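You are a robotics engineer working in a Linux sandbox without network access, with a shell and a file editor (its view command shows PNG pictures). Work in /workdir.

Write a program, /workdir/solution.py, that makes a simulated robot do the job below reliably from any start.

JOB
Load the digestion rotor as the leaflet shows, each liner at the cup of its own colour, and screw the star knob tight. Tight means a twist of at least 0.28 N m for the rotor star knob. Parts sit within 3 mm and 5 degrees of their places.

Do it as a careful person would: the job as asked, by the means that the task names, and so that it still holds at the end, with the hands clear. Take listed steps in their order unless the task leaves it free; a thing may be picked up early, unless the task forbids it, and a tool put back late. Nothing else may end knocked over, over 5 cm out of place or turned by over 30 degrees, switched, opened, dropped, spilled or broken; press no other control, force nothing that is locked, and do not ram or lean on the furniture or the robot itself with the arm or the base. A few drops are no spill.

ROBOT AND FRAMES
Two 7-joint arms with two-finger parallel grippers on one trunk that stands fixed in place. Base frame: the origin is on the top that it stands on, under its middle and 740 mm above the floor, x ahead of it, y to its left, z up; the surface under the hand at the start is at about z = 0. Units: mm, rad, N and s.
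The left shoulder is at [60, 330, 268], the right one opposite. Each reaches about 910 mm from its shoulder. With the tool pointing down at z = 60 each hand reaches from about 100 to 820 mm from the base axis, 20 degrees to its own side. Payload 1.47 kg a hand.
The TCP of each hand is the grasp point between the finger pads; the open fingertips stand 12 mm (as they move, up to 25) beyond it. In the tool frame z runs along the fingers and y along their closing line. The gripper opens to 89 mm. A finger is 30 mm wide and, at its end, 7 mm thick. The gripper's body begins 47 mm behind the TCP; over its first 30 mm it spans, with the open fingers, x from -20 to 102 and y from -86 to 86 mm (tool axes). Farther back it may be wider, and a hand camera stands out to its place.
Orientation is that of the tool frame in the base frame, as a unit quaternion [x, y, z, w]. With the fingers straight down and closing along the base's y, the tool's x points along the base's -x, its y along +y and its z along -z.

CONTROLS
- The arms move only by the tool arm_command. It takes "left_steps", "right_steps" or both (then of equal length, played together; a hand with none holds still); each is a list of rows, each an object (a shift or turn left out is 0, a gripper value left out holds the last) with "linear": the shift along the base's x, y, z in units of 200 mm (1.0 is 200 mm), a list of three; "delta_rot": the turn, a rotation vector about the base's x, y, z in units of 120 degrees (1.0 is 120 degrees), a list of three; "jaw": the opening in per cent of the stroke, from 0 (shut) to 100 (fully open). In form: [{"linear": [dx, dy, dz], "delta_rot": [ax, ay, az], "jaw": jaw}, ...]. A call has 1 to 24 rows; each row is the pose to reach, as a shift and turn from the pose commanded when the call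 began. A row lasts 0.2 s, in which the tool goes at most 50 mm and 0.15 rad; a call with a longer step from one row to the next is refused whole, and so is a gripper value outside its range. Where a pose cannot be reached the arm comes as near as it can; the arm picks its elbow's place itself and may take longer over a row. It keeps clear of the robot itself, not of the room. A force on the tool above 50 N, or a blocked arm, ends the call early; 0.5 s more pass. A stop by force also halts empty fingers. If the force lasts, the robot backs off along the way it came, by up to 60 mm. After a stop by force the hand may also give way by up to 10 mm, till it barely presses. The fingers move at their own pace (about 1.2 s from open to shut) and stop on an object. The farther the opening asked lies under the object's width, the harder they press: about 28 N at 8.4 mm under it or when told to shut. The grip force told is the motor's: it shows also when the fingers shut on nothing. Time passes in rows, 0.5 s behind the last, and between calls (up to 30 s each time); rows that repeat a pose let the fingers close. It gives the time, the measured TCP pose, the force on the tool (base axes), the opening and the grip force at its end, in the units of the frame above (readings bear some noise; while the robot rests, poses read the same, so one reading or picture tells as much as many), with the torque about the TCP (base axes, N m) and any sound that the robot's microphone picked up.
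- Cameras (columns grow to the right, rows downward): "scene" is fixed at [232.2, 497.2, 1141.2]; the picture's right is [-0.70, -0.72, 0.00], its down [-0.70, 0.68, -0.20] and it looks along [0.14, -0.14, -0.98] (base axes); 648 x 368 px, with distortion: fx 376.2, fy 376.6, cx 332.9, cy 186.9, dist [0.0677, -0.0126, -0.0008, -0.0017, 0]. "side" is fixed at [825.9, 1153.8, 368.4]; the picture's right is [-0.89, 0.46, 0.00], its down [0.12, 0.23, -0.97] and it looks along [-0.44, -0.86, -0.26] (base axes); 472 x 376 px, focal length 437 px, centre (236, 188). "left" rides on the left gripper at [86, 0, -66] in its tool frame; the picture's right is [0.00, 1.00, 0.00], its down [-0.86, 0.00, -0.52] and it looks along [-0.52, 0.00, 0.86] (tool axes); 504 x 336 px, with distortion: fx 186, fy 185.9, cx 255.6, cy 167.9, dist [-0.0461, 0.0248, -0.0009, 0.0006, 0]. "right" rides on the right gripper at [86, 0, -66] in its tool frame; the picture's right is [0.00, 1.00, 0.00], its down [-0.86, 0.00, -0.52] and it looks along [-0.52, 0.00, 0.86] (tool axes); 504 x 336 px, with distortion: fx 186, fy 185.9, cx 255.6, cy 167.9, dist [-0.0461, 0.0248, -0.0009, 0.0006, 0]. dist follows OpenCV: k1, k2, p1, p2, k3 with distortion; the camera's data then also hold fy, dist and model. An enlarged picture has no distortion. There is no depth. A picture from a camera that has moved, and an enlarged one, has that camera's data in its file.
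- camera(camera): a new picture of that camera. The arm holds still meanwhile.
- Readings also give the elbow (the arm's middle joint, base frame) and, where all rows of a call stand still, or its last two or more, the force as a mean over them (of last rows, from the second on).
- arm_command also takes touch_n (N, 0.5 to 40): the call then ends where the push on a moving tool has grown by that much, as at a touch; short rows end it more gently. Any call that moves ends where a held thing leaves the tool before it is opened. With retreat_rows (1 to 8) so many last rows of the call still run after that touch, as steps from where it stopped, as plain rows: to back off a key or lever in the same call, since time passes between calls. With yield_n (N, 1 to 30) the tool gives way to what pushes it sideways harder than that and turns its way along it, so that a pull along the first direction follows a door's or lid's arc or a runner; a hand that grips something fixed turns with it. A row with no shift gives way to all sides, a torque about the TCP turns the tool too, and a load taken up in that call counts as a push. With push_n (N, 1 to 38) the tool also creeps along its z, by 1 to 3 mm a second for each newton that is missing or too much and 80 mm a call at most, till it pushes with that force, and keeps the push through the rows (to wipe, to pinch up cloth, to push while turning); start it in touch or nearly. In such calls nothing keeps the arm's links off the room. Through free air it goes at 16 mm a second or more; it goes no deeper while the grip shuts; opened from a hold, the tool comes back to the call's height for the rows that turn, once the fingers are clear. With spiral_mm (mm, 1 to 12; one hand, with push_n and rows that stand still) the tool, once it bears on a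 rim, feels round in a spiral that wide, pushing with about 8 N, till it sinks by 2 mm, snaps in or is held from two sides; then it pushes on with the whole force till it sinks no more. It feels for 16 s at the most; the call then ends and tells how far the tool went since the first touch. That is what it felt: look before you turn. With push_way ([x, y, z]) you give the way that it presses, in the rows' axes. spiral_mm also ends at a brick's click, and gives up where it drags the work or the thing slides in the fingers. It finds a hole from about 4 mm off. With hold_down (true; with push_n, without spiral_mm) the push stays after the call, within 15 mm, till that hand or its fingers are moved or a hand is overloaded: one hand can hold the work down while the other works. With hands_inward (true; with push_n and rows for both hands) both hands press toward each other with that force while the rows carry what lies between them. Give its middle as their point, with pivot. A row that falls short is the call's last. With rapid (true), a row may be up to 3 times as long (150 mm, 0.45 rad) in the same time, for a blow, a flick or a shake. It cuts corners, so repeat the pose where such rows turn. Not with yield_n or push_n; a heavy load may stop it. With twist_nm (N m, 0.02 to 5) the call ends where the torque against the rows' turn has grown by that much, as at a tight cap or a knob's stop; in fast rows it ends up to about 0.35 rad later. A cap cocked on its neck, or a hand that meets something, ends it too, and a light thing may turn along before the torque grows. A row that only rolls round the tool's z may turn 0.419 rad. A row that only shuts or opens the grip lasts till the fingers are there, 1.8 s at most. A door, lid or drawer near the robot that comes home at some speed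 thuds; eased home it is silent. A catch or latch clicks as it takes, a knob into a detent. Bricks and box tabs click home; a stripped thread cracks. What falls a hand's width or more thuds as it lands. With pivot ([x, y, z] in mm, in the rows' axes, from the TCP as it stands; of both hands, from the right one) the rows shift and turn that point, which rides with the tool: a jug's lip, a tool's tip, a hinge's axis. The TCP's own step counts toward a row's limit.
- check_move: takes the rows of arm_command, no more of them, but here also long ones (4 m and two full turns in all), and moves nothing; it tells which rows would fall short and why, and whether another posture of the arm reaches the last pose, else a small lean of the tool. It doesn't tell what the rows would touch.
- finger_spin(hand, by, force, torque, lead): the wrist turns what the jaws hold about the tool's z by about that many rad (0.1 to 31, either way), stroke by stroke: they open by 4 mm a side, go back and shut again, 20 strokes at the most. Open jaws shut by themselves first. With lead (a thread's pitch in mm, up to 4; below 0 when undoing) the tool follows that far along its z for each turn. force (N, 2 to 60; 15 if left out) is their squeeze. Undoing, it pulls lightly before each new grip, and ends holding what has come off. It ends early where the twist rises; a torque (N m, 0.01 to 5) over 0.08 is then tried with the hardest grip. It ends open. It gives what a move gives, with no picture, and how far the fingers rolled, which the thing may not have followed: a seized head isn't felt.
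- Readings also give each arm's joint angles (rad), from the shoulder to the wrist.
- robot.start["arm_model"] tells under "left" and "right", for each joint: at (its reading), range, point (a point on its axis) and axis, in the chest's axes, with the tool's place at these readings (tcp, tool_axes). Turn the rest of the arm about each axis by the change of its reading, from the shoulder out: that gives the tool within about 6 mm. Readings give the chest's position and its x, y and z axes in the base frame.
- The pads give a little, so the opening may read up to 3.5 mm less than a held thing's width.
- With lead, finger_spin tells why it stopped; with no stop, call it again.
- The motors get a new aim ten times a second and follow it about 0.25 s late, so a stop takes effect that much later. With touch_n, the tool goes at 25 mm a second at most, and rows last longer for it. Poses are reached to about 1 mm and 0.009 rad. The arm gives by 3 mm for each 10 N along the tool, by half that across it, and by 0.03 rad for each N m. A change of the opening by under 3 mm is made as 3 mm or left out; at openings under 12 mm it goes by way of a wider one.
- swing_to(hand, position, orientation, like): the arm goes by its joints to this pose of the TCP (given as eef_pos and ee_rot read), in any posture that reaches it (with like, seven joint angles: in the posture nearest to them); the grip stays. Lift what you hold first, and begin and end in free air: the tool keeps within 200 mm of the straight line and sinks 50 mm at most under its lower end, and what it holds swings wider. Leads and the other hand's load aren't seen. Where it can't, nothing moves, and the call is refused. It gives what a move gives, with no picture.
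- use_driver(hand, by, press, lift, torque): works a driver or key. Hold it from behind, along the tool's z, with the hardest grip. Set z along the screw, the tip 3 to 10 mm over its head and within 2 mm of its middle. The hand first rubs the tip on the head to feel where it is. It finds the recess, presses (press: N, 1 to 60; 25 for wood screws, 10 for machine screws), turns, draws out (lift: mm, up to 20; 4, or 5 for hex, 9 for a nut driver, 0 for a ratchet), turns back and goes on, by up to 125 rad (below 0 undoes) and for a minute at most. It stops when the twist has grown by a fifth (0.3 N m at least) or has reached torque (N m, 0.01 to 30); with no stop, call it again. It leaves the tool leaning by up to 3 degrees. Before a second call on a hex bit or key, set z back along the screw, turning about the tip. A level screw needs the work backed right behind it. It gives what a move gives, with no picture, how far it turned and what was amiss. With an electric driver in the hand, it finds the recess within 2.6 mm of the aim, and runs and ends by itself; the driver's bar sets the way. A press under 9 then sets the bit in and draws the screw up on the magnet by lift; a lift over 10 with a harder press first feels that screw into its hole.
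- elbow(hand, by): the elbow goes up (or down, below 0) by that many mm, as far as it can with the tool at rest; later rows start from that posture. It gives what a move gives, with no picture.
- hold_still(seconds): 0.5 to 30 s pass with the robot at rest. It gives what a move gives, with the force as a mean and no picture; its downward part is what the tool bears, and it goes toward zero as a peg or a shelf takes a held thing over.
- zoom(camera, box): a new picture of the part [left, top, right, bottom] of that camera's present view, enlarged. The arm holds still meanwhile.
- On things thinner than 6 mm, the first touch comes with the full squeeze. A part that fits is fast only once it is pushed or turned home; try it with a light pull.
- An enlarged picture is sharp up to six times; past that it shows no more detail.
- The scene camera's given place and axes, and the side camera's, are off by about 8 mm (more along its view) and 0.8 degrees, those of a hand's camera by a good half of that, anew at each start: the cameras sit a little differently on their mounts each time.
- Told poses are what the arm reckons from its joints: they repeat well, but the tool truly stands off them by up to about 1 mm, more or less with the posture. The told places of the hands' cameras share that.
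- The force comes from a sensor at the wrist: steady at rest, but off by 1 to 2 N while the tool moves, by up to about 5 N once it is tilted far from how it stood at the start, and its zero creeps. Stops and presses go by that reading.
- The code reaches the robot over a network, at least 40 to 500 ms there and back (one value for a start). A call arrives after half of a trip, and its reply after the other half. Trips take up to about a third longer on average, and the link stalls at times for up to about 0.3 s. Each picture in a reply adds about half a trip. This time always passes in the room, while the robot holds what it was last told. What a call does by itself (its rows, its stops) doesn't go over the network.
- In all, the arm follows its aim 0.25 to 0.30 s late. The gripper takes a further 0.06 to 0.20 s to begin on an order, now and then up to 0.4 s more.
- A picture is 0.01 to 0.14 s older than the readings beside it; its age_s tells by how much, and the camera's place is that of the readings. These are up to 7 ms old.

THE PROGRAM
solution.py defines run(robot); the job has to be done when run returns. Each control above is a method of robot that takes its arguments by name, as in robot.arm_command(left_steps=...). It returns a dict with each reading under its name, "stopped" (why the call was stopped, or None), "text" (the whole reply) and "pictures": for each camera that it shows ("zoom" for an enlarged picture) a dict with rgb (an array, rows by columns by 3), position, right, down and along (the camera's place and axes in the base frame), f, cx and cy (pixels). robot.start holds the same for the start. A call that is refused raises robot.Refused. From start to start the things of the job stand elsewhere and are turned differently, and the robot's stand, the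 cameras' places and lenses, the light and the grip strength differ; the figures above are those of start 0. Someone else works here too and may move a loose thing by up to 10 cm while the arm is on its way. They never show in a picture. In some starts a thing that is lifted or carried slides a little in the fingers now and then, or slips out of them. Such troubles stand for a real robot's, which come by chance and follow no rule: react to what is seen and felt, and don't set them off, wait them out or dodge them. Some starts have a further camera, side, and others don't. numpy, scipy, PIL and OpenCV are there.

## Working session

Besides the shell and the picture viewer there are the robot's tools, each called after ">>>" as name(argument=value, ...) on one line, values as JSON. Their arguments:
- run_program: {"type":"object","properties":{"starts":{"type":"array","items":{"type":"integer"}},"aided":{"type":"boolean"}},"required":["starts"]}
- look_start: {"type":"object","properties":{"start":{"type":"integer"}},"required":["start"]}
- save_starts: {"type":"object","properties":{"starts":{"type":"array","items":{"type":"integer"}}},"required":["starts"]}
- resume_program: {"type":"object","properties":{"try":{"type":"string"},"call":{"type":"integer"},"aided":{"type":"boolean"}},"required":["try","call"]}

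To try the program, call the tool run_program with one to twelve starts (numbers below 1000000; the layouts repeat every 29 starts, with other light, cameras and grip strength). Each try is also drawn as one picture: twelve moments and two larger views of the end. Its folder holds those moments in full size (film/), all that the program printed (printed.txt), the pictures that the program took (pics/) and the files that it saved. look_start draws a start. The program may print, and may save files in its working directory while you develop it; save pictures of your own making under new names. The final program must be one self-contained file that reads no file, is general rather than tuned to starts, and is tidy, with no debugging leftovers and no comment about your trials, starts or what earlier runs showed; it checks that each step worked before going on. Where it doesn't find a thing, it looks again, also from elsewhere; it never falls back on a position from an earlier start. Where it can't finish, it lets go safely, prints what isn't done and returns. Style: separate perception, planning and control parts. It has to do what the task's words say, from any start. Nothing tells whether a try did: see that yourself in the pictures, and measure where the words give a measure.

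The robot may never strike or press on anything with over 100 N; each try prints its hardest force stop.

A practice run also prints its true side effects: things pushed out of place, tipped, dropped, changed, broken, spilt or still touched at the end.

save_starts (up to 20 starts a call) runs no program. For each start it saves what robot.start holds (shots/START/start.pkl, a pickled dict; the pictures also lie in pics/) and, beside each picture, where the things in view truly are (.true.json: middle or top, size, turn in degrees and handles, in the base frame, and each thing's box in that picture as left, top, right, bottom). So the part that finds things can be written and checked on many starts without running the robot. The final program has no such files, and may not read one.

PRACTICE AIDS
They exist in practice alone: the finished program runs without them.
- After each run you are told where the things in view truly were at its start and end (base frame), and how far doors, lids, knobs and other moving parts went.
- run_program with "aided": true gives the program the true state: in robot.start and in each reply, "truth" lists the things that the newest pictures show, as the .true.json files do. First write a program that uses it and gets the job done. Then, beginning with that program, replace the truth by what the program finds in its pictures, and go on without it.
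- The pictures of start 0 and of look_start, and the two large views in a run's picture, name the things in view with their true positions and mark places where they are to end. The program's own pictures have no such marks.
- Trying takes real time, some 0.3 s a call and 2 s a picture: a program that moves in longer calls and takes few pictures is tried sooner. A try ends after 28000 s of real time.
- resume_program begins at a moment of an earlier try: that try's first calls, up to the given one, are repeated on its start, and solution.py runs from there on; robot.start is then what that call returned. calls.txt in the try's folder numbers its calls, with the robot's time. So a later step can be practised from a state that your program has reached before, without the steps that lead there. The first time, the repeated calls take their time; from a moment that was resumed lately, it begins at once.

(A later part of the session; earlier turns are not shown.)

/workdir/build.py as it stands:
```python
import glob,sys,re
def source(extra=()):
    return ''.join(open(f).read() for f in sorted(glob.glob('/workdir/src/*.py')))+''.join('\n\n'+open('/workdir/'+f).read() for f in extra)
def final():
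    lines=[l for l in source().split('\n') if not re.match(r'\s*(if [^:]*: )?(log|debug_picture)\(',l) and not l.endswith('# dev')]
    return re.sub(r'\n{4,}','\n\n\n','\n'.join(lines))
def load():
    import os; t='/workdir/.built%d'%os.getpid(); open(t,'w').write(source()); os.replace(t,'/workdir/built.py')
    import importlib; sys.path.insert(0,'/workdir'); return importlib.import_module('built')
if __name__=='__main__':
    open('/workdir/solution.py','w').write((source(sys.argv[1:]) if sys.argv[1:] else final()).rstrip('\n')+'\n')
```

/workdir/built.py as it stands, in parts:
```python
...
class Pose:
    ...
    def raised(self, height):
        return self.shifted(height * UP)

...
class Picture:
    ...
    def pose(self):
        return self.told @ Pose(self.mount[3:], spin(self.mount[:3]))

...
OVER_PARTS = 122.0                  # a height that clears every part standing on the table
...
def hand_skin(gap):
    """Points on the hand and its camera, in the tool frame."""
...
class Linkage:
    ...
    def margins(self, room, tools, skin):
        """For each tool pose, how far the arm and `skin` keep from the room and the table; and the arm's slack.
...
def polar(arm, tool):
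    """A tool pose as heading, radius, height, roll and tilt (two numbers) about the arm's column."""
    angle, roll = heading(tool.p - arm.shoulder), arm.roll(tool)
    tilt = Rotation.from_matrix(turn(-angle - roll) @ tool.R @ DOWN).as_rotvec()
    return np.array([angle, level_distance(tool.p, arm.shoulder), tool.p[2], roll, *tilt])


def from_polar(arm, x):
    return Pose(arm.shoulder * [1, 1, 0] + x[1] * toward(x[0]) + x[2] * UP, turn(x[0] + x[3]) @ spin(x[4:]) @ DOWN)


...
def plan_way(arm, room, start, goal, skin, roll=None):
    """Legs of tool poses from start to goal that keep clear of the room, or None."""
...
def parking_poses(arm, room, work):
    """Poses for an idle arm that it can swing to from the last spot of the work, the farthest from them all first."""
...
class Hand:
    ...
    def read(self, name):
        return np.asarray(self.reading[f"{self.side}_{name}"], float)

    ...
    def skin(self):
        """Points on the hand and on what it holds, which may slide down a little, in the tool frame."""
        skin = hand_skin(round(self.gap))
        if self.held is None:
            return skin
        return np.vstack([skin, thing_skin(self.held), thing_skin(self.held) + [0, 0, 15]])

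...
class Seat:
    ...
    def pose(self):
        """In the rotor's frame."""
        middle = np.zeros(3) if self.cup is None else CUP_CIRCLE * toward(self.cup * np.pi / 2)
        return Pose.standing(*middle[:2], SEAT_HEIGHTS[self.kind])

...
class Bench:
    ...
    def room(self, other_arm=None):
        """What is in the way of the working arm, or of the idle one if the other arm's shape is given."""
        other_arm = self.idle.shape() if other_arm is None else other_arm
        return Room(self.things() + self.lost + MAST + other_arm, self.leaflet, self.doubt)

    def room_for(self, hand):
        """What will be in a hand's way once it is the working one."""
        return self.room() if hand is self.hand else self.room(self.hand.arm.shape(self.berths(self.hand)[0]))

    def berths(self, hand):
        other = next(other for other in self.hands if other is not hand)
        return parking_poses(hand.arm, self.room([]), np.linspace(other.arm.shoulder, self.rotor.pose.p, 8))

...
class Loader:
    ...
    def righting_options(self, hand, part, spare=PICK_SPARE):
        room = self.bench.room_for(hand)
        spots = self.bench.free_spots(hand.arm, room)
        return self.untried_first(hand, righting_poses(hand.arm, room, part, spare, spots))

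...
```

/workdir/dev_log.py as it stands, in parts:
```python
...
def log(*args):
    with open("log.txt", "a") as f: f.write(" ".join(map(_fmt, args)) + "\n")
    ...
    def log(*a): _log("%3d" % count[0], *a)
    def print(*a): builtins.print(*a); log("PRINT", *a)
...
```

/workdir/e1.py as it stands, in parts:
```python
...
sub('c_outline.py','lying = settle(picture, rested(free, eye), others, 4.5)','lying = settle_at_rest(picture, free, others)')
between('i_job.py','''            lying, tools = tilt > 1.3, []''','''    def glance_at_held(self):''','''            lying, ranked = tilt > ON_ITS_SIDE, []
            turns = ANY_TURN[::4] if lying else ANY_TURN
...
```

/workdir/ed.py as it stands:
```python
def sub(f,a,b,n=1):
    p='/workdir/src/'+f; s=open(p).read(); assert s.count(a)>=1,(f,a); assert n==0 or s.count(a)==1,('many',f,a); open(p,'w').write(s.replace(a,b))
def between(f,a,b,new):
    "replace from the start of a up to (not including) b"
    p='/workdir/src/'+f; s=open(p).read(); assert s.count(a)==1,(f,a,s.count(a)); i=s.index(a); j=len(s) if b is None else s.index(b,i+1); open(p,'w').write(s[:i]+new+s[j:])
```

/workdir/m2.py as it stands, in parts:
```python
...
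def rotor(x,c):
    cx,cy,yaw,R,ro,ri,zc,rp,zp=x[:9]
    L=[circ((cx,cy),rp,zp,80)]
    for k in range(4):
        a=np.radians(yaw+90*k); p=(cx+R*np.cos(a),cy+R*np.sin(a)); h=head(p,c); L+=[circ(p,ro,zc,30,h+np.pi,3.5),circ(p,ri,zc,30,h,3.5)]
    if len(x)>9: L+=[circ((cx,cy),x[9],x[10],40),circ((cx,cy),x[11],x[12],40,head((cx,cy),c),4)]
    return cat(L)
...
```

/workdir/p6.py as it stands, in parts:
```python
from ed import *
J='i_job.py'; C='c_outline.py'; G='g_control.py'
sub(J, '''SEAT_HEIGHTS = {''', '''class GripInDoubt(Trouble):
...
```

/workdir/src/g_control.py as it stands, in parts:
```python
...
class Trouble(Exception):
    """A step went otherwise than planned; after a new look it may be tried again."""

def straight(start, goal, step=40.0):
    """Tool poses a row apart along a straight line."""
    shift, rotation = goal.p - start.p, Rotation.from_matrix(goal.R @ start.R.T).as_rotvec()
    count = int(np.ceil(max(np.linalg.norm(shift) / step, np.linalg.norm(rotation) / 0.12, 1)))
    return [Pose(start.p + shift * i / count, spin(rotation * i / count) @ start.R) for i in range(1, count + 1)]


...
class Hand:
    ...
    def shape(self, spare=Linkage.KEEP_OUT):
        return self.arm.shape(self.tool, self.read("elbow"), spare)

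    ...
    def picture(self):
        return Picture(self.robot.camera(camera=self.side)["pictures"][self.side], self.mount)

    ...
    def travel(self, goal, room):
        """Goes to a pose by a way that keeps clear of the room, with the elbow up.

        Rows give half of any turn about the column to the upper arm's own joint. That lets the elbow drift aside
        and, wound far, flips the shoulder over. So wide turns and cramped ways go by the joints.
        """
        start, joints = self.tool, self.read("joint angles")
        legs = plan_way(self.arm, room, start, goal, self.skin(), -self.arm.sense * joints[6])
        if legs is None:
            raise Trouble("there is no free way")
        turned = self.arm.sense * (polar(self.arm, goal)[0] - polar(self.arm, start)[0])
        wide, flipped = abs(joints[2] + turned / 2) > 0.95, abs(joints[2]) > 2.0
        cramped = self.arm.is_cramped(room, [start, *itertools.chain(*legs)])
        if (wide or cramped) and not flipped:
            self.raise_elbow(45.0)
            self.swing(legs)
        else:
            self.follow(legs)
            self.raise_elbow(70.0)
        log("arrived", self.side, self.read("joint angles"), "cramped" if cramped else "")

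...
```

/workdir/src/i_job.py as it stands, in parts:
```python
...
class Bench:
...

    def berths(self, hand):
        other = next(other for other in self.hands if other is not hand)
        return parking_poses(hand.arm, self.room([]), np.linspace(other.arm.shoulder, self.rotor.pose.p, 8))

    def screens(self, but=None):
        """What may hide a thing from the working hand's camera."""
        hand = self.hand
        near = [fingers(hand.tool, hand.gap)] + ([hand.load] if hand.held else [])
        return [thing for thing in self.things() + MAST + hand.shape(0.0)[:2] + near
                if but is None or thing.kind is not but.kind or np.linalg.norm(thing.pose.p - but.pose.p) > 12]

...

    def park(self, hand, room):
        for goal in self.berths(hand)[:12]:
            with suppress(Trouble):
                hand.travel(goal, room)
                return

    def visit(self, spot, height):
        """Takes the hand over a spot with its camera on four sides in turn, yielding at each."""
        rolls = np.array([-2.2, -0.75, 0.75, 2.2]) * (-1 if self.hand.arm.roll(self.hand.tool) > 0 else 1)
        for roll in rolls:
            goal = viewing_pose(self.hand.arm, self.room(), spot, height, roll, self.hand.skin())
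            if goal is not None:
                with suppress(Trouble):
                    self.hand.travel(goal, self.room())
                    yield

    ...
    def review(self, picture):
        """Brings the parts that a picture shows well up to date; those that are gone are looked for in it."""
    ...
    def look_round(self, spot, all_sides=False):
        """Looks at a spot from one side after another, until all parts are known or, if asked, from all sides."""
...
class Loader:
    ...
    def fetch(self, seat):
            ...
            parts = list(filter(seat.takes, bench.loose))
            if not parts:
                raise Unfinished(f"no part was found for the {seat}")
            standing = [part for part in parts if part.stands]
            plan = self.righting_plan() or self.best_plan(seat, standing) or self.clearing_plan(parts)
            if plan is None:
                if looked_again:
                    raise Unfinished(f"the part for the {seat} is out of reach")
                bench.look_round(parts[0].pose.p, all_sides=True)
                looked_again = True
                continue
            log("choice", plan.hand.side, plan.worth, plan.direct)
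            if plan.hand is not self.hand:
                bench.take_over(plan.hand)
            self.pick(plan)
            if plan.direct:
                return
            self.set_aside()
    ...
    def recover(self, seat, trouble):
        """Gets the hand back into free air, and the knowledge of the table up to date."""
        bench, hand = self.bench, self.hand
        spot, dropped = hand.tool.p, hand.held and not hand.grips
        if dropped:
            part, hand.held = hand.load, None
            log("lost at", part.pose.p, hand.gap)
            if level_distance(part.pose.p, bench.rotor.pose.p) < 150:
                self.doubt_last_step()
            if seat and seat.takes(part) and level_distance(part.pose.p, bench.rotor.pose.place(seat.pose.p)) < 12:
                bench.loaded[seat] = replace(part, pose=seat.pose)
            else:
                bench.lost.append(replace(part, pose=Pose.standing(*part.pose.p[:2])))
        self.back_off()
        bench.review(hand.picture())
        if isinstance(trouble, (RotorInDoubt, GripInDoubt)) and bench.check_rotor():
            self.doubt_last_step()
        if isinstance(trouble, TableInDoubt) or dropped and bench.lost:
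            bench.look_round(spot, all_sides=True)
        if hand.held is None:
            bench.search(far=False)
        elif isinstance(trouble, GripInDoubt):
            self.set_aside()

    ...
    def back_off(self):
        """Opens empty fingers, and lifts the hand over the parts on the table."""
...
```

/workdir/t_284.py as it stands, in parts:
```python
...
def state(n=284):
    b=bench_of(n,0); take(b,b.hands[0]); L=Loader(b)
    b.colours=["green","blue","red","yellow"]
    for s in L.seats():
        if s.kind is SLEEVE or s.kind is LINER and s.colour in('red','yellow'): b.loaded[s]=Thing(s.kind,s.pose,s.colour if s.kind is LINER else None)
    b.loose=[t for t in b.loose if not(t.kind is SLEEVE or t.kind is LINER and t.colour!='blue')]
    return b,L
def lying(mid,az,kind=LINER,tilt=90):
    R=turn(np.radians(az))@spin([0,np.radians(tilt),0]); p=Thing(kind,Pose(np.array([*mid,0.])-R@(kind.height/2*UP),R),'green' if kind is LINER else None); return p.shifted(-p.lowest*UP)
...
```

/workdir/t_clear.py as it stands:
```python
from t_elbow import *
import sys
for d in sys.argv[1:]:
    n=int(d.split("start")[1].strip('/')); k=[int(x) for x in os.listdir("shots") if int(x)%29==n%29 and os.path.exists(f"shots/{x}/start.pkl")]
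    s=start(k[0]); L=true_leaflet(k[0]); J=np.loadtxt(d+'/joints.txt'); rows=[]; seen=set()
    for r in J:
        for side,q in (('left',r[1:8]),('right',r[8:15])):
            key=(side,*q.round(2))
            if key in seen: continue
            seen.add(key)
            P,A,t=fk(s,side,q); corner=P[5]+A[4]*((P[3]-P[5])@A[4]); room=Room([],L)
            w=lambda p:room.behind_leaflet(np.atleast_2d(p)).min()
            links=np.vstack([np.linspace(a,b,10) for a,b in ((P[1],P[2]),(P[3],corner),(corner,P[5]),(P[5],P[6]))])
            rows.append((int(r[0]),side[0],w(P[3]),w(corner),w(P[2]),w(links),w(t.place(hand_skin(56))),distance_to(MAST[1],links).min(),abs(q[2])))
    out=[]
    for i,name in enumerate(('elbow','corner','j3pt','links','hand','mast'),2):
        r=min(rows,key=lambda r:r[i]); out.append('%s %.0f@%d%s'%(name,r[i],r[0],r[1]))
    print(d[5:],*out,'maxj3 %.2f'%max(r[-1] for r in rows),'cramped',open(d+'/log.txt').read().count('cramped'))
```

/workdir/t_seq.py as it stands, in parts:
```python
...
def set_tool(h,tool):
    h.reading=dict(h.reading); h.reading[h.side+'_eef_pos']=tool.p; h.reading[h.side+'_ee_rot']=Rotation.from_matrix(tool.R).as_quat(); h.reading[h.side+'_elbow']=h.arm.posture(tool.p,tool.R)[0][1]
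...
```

```bash
cd /workdir; cat > t_284b.py <<'E'
from t_284 import *
b,L=state(); h=b.hand
set_tool(b.idle,from_polar(b.idle.arm,np.array([0.5,190,550,0,0,0,0.])))
set_tool(h,from_polar(h.arm,np.array([-0.97,450,320,0.75,0,0,0.]))); h.reading['left_finger_gap']=46
print('start margin',h.arm.margins(b.room(),[h.tool],h.skin()))
for dx in (0,-4,-8):
  p=lying((377.3+dx*0.72,-227-dx*0.69),48); b.loose=[t for t in b.loose if t.stands]+[p]
  for hand in b.hands:
    o=L.righting_options(hand,p)
    for w,t in o[:3]:
        g=t.raised(OVER_PARTS)
        way_=plan_way(h.arm,b.room(),h.tool,g,h.skin()) if hand is h else None
        print(dx,hand.side,round(w,1),polar(hand.arm,t),'margins',*hand.arm.margins(b.room_for(hand),[g,t],hand_skin(46)),'way',way_ is not None)
print([polar(b.idle.arm,t)[:3].round(2).tolist() for t in b.berths(b.idle)[:8]])
work=np.vstack([np.linspace(h.arm.shoulder,s,8) for s in (p.middle,b.rotor.pose.p)])
print([polar(b.idle.arm,t)[:3].round(2).tolist() for t in parking_poses(b.idle.arm,b.room([]),work)[:8]])
E
python3 t_284b.py; grep -n "^WALL\|^LEAFLET\|^OVER\|^MOST" src/*.py
```

```text
start margin (array([7.28]), array([145.33]))
0 left -47.4 [ -1.03 636.69  26.88  -1.27   0.     0.    -0.  ] margins [1.96 1.96] [61.02 75.33] way True
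0 left -49.8 [ -1.01 632.65  30.19  -1.29   0.     0.26  -0.  ] margins [1.82 1.82] [43.69 57.65] way False
0 left -50.4 [ -1.03 636.69  32.88  -1.27   0.     0.    -0.  ] margins [1.96 1.96] [59.66 75.24] way True
-4 left -33.4 [ -1.04 633.38  30.19  -1.27   0.     0.26  -0.  ] margins [5.25 5.25] [41.38 55.4 ] way False
-4 left -33.9 [ -1.01 628.79  30.19  -1.29   0.     0.26  -0.  ] margins [5.8 5.8] [47.32 61.37] way False
-4 left -34.7 [ -1.05 637.13  26.88  -1.25   0.     0.    -0.  ] margins [5.46 5.46] [60.59 74.89] way False
-4 right -42.7 [  0.25 292.56  26.88   0.59   0.     0.     0.  ] margins [3.86 3.86] [106.42  22.35] way False
-4 right -45.2 [  0.25 292.56  32.88   0.59   0.     0.     0.  ] margins [3.86 3.86] [109.22  27.49] way False
-8 left -29.4 [ -1.04 629.54  30.19  -1.27   0.     0.26  -0.  ] margins [9.24 7.01] [44.98 59.08] way False
-8 left -29.9 [ -1.01 624.92  30.19  -1.29   0.     0.26  -0.  ] margins [9.79 7.01] [50.94 65.08] way False
-8 left -30.7 [ -1.06 633.31  26.88  -1.25   0.     0.    -0.  ] margins [9.45 7.2 ] [64.31 78.71] way False
-8 right -36.1 [  0.26 290.46  26.88   0.58   0.     0.    -0.  ] margins [7.85 7.2 ] [105.55  22.23] way False
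-8 right -38.5 [  0.26 290.46  32.88   0.58   0.     0.    -0.  ] margins [7.85 7.19] [108.66  27.43] way False
[[0.17, 190.0, 550.0], [0.35, 190.0, 550.0], [0.35, 260.0, 550.0], [0.35, 260.0, 470.0], [0.52, 190.0, 550.0], [1.75, 190.0, 550.0], [0.7, 190.0, 550.0], [0.52, 260.0, 550.0]]
[[1.92, 260.0, 550.0], [1.75, 190.0, 550.0], [1.75, 260.0, 550.0], [1.92, 450.0, 500.0], [1.57, 190.0, 550.0], [1.75, 260.0, 470.0], [1.75, 330.0, 550.0], [1.4, 190.0, 550.0]]
src/a_head.py:30:LEAFLET_WIDTH, LEAFLET_LENGTH, LEAFLET_LEAN = 420.0, 300.0, np.radians(30)
src/a_head.py:31:WALL_BEHIND_LEAFLET, WALL_LEFT_OF_LEAFLET = 200.0, 1080.0   # the bench stands in a corner
src/b_perception.py:93:LEAFLET_STEP = 12.0
src/b_perception.py:94:LEAFLET_PRINT = (  # the dark patches of its face: across, up, half width, half height, darkness
src/e_planning.py:9:OVER_PARTS = 122.0                  # a height that clears every part standing on the table
src/e_planning.py:10:OVER_ROTOR = SPINDLE_TOP + 15
src/e_planning.py:11:MOST_ROLL = 2.4                     # of the wrist, either way from having the camera outward
src/e_planning.py:16:MOST_LEAN = np.radians(77)
```

```bash
cd /workdir; grep -c "no free way" runs/0[4-6]*/printed.txt | grep -v ":0"; cat > e4.py <<'E'
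from ed import *
sub('g_control.py','''def straight(start, goal, step=40.0):''','''class NoWay(Trouble):
    """No free way to a tool pose was found."""

    def __init__(self, goal):
        super().__init__("there is no free way")
        self.goal = goal


def straight(start, goal, step=40.0):''')
sub('g_control.py','raise Trouble("there is no free way")','raise NoWay(goal)')
between('i_job.py','    def berths(self, hand):','    def screens(self','''    def berths(self, hand, *spots):
        """Poses to park a hand in, away from where the other arm reaches out to these spots and to the rotor."""
        other = next(other for other in self.hands if other is not hand)
        work = np.vstack([np.linspace(other.arm.shoulder, spot, 8) for spot in (*spots, self.rotor.pose.p)])
        return parking_poses(hand.arm, self.room([]), work)

''')
between('i_job.py','    def park(self, hand, room):','    def visit(self','''    def park(self, hand, room, *spots):
        for goal in self.berths(hand, *spots)[:12]:
            with suppress(Trouble):
                hand.travel(goal, room)
                return

    def make_way(self, spot):
        """Parks the idle arm anew, away from a spot that the working one is to reach."""
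        self.park(self.hand, self.room())
        self.park(self.idle, self.room(self.hand.shape()), spot)

''')
sub('i_job.py','''                bench.look_round(parts[0].pose.p, all_sides=True)
                looked_again = True''','''                bench.make_way(parts[0].middle)
                bench.look_round(parts[0].middle, all_sides=True)
                looked_again = True''')
sub('i_job.py','''        self.back_off()
        bench.review(hand.picture())
''','''        self.back_off()
        bench.review(hand.picture())
        if isinstance(trouble, NoWay):
            bench.make_way(trouble.goal.p)
''')
E
python3 e4.py; sed -n 186,196p runs/062_start284/calls.txt; python3 mk_resume.py runs/062_start284 191
```

```text
runs/062_start284/printed.txt:9
186 338.7 s zoom
187 341.8 s arm_command
188 342.1 s zoom
189 344.1 s arm_command
190 345.6 s arm_command
191 347.3 s arm_command
192 348.8 s arm_command
193 349.2 s camera
194 354.6 s arm_command
195 354.9 s camera
196 355.8 s zoom
```

>>> resume_program(try="062_start284", call=191)

```text
start 284: the program ran to its end; ended at 1390 s after 531 calls; force stops 0; side effects: none; picture: runs/064_start284/film.png
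truly, at the start (base frame, mm): digestion rotor middle [339.0, 198.0, 84.0], turned -135.0 degrees; pressure sleeve middle [256.0, 494.0, 42.0], turned -125.0 degrees; red banded liner middle [256.0, -88.0, 52.0], turned -51.0 degrees; liner lid middle [463.0, 385.0, 14.0], turned 34.0 degrees; pressure sleeve middle [567.0, 301.0, 42.0], turned 121.0 degrees; yellow banded liner middle [158.0, 127.0, 52.0], turned 168.0 degrees; liner lid middle [162.0, 278.0, 14.0], turned -41.0 degrees; pressure sleeve middle [643.0, 441.0, 42.0], turned -62.0 degrees; green banded liner middle [258.0, 14.0, 52.0], turned 144.0 degrees; liner lid middle [376.0, 413.0, 14.0], turned -23.0 degrees; pressure sleeve middle [492.0, 163.0, 42.0], turned 169.0 degrees; blue banded liner middle [68.0, 57.0, 52.0], turned 61.0 degrees; liner lid middle [392.0, 57.0, 14.0], turned -126.0 degrees; rotor clamping cross middle [522.0, 561.0, 15.0], turned 47.0 degrees; rotor star knob middle [146.0, -37.0, 11.0], turned -127.0 degrees; leaflet middle [560.0, -1.0, 133.0], turned -134.0 degrees
truly, at the end (base frame, mm): digestion rotor middle [339.0, 198.0, 84.0], turned -135.0 degrees; pressure sleeve middle [396.0, 198.0, 56.0], turned -175.0 degrees; red banded liner middle [340.0, 254.0, 66.0], turned -2.0 degrees; liner lid middle [339.0, 141.0, 124.0], turned -17.0 degrees; pressure sleeve middle [339.0, 142.0, 56.0], turned 41.0 degrees; yellow banded liner middle [282.0, 198.0, 66.0], turned 82.0 degrees; liner lid middle [396.0, 198.0, 124.0], turned -52.0 degrees; pressure sleeve middle [283.0, 198.0, 56.0], turned 137.0 degrees; green banded liner middle [339.0, 142.0, 66.0], turned -133.0 degrees; liner lid middle [340.0, 254.0, 124.0], turned -21.0 degrees; pressure sleeve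 middle [339.0, 254.0, 56.0], turned -101.0 degrees; blue banded liner middle [396.0, 198.0, 66.0], turned 97.0 degrees; liner lid middle [283.0, 198.0, 124.0], turned 132.0 degrees; rotor clamping cross middle [340.0, 198.0, 138.0], turned -45.0 degrees; rotor star knob middle [339.0, 198.0, 164.0], turned -84.0 degrees
liner at the green cup: there is no free way
liner at the green cup: a move was stopped: stopped in row 5 (left hand): the held thing left the tool; the commanded pose is now the measured one
liner at the blue cup: a move was stopped: stopped in row 10 (left hand): the held thing left the tool; the commanded pose is now the measured one
The rotor is loaded and the knob tightened to 0.47 N m.
real 786 s, cpu 201 s, calls 531
```

```bash
cd /workdir; grep -E "set down|review fallen|pick |choice|PRINT|ARM|lost at|arrived right" runs/064_start284/log.txt | cut -c1-150 | head -30; python3 t_clear.py runs/064_start284; echo; for s in 278 283 288; do echo == $s; grep -E "set down|review fallen|pick .* 0\.[0-9]+ \[.*(0\.[1-9])|PRINT|ARM|lost at|gone" runs/062_start$s/log.txt | cut -c1-140 | grep -v "pick [a-z]* [a-zA-Z]* \[[^]]* 0\.  \]" | head -32; done
```

```text
119 choice left -2.65 False
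120 PRINT liner at the green cup: there is no free way
123 review fallen liner [ 377.94 -226.01   17.85] [0.34 1.22 1.85] 91.11 0.70
131 arrived right [ 1.85 -0.42  0.04  1.46  0.01  2.1  -0.02] cramped
131 choice left -2.16 False
142 review fallen liner [ 379.23 -226.39   18.11] [ 1.29 -0.37  0.26] 91.77 0.91
142 pick liner green [ 418.22 -192.02   19.72] moved [ 1.29 -0.37  0.26] 0.91 [ -1.12 652.08  30.95   1.84   0.    -0.26   0.  ]
150 PRINT liner at the green cup: a move was stopped: stopped in row 5 (left hand): the held thing left the tool; the commanded pose is now the measur
150 lost at [ 417.7  -191.51  137.  ] 22.00
161 review fallen liner [ 366.24 -235.88   18.88] [ 0.78 -0.5   2.88] 90.92 0.88
165 review fallen liner [ 365.98 -236.43   16.49] [-0.27 -0.54 -2.4 ] 90.24 0.84
169 review fallen liner [ 365.07 -236.03   16.07] [-0.9   0.39 -0.42] 90.42 0.86
169 choice left 2.28 False
179 review fallen liner [ 366.49 -235.18   17.72] [1.42 0.85 1.65] 91.21 0.93
179 pick liner green [ 406.03 -201.43   18.82] moved [1.42 0.85 1.65] 0.93 [ -1.1  646.99  39.04   1.81   0.    -0.52   0.  ]
188 set down liner [517.5 249.    0. ] 0.00 [ -0.14 480.34  70.19   0.83  -0.     1.06   0.  ]
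199 choice left 16.45 True
202 pick liner green [517.08 248.62   0.  ] moved [-1.13 -0.89  0.  ] 0.74 [ -0.18 464.25  86.38   0.09   0.     0.     0.  ]
221 choice left 11.42 True
225 pick liner blue [67.71 57.61  0.  ] moved [2.99 1.72 0.  ] 0.75 [ -1.54 272.4   86.38  -0.29   0.     0.    -0.  ]
235 PRINT liner at the blue cup: a move was stopped: stopped in row 10 (left hand): the held thing left the tool; the commanded pose is now the measur
235 lost at [352.91 146.37 172.38] 21.60
245 review fallen liner [361.11  71.31  17.37] [0.87 0.25 1.37] 89.49 0.81
248 review fallen liner [361.22  71.81  15.96] [ 0.11  0.49 -1.41] 89.89 0.79
253 choice left -19.66 False
256 pick liner blue [310.81  59.04  15.87] moved [0. 0. 0.] 0.79 [ -0.69 400.54  37.02   0.94   0.     0.79  -0.  ]
265 set down liner [567. 301.   0.] 0.00 [ -0.02 499.58  58.45  -1.2   -0.    -0.79  -0.  ]
276 choice left 16.91 True
279 pick liner blue [567.59 299.42   0.  ] moved [-0.14 -0.31 -0.2 ] 0.74 [ -0.06 508.51  86.38   0.06   0.     0.     0.  ]
298 choice left 14.60 True
064_start284 elbow 173@131r corner 139@131r j3pt 131@131r links 83@147l hand 7@149l mast 99@230l maxj3 0.89 cramped 10

== 278
167 PRINT liner at the green cup: a move was stopped: stopped in row 5 (left hand): the held thing left the tool; the commanded pose is now 
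167 lost at [319.91   0.66 120.73] 21.80
177 review fallen liner [391.59  18.82  18.07] [ 0.28 -0.99  2.07] 89.81 0.84
185 gone liner [196.15 -39.76   0.  ] 0.59
186 review fallen liner [391.7   19.08  16.3 ] [ 0.11  0.27 -1.77] 89.35 0.84
186 pick liner green [345.41  -4.59  15.71] moved [ 0.11  0.27 -1.77] 0.84 [ -0.86 440.49  30.19   1.33   0.    -0.26   0.  ]
195 set down liner [518.26 292.5   16.  ] 90.00 [ -0.07 461.24  32.1    1.12  -0.    -0.25  -0.  ]
236 review fallen liner [544.47 337.84  16.06] [0.12 1.61 0.06] 89.41 0.48
236 gone liner [519.14 290.76  16.  ] 0.48
236 PRINT liner at the green cup: the part is no longer where it was
245 pick liner green [518.42 292.23  16.  ] moved [0. 0. 0.] 0.83 [  0.05 495.16  37.06   1.     0.     0.79  -0.  ]
254 set down liner [518.26 292.5    0.  ] 0.00 [ -0.04 450.87  73.18  -1.19   0.01  -0.79   0.  ]
257 PRINT liner at the green cup: the part has slid in the fingers
259 PRINT liner at the green cup: the part has left the fingers
259 lost at [517.84 293.67 132.22] 21.80
269 review fallen liner [586.63 248.44  18.62] [0.19 0.28 2.62] 90.20 0.91
272 review fallen liner [586.78 249.38  17.12] [ 0.15  0.94 -1.5 ] 90.65 0.86
279 review fallen liner [585.62 248.14  14.72] [-1.16 -1.24 -2.39] 89.85 0.87
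279 pick liner green [542.48 277.18  14.59] moved [-1.16 -1.24 -2.39] 0.87 [ -0.17 546.1   30.19  -0.43  -0.     0.26   0.  ]
288 set down liner [593.92 360.22   0.  ] 0.00 [  0.08 540.45  68.26  -2.    -0.    -1.31  -0.  ]
490 PRINT knob: a move was stopped: stopped in row 7 (left hand): the held thing left the tool; the commanded pose is now the measured one
490 lost at [217.18  42.74 202.56] 32.60
531 set down knob [279.15  45.67  -0.  ] 0.00 [ -0.91 360.48  30.18   0.04  -0.     0.17   0.  ]
551 PRINT knob: a move was stopped: stopped in row 10 (left hand): the held thing left the tool; the commanded pose is now the measured one
551 lost at [316.76 112.11 241.79] 31.80
561 review fallen knob [364.25 -11.54   9.32] [ 0.27 -0.84 -1.18] 179.87 0.83
564 review fallen knob [364.51 -11.74  10.1 ] [ 0.26 -0.2   0.78] 178.64 0.93
592 review fallen knob [364.46 -12.02   9.52] [-0.06 -0.29 -0.58] 179.23 0.89
592 pick knob None [364.37 -11.91  20.02] moved [-0.06 -0.29 -0.58] 0.89 [  0.84 439.57  30.8    1.61  -0.     0.52  -0.  ]
601 set down knob [336.66  57.76  27.14] 108.00 [  0.96 474.58  42.45  -1.31  -0.    -0.74  -0.  ]
649 review fallen knob [338.07  52.98  20.15] [-0.8  -0.25 -1.55] 89.99 0.93
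649 pick knob None [327.79  55.14  20.15] moved [-0.8  -0.25 -1.55] 0.93 [ -0.78 393.48  30.08   0.57   0.     0.     0.  ]
== 283
244 PRINT liner at the blue cup: a move was stopped: stopped in row 4 (left hand): the held thing left the tool; the commanded pose is now t
244 lost at [109.86 119.88 182.61] 22.00
254 review fallen liner [83.86 25.49 18.37] [0.68 0.03 2.37] 90.50 0.88
258 review fallen liner [82.79 24.99 17.59] [-1.07 -0.49 -0.79] 90.51 0.79
262 review fallen liner [82.51 25.94 16.7 ] [-0.28  0.95 -0.89] 89.49 0.79
286 review fallen liner [82.33 26.02 16.86] [-0.17  0.07  0.16] 89.55 0.77
295 set down liner [129.37  47.79  16.  ] 90.00 [  1.38 381.25  28.12   1.06   0.    -0.     0.  ]
320 review fallen liner [169.92  13.68  15.57] [ 0.42  0.32 -0.43] 89.85 0.59
320 pick liner blue [130.04  47.05  15.44] moved [ 0.42  0.32 -0.43] 0.59 [ -1.19 366.76  36.7    0.49  -0.     0.79   0.  ]
329 set down liner [473.24 233.24   0.  ] 0.00 [ -0.28 414.89  88.62   1.14   0.01  -0.79   0.01]
334 PRINT liner at the blue cup: a move was stopped: stopped in row 6 (left hand): the held thing left the tool; the commanded pose is now t
334 lost at [473.44 233.14  30.43] 22.00
345 review fallen liner [508.47 296.35  18.95] [ 0.93 -1.1   2.95] 90.80 0.87
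354 review fallen liner [507.68 296.8   16.76] [-0.79  0.45 -2.18] 90.56 0.75
363 set down liner [473.24 233.24  16.  ] 90.00 [ -0.16 481.    27.36   0.5    0.    -0.    -0.  ]
378 review fallen liner [521.73 250.12  15.24] [-0.24 -0.99 -0.76] 89.73 0.77
378 pick liner blue [472.83 232.42  14.99] moved [-0.24 -0.99 -0.76] 0.77 [ -0.12 513.09  36.5    0.47   0.     0.79  -0.  ]
387 set down liner [473.24 233.24  -0.  ] 0.00 [ -0.18 415.86 102.46  -1.21  -0.01  -0.8   -0.  ]
390 PRINT liner at the blue cup: the part has slid in the fingers
393 set down liner [473.24 233.24  -0.  ] 0.00 [ -0.28 414.44 120.06   1.15   0.01  -0.89   0.  ]
641 PRINT The rotor is loaded and the knob tightened to 0.45 N m.
== 288
165 PRINT liner at the blue cup: the way down to the part is not free
462 PRINT The rotor is loaded and the knob tightened to 0.45 N m.
```

```bash
cd /workdir; python3 build.py dev_log.py; rm -rf src_bak13; cp -r src src_bak13; cat > chk.py <<'E'
"""summary of a batch from its logs"""
import sys,glob,re
for d in sorted(glob.glob('runs/%s_start*'%sys.argv[1])):
    t=open(d+'/printed.txt').read()
    print(d[5:], 'OK' if 'is loaded' in t else 'FAIL', 'slips',t.count('left the'), 'ARM' if 'ARM' in t else '', 'Traceback' if 'Traceback' in open(d+'/log.txt').read() else '')
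E
```

```text
(no output)
```

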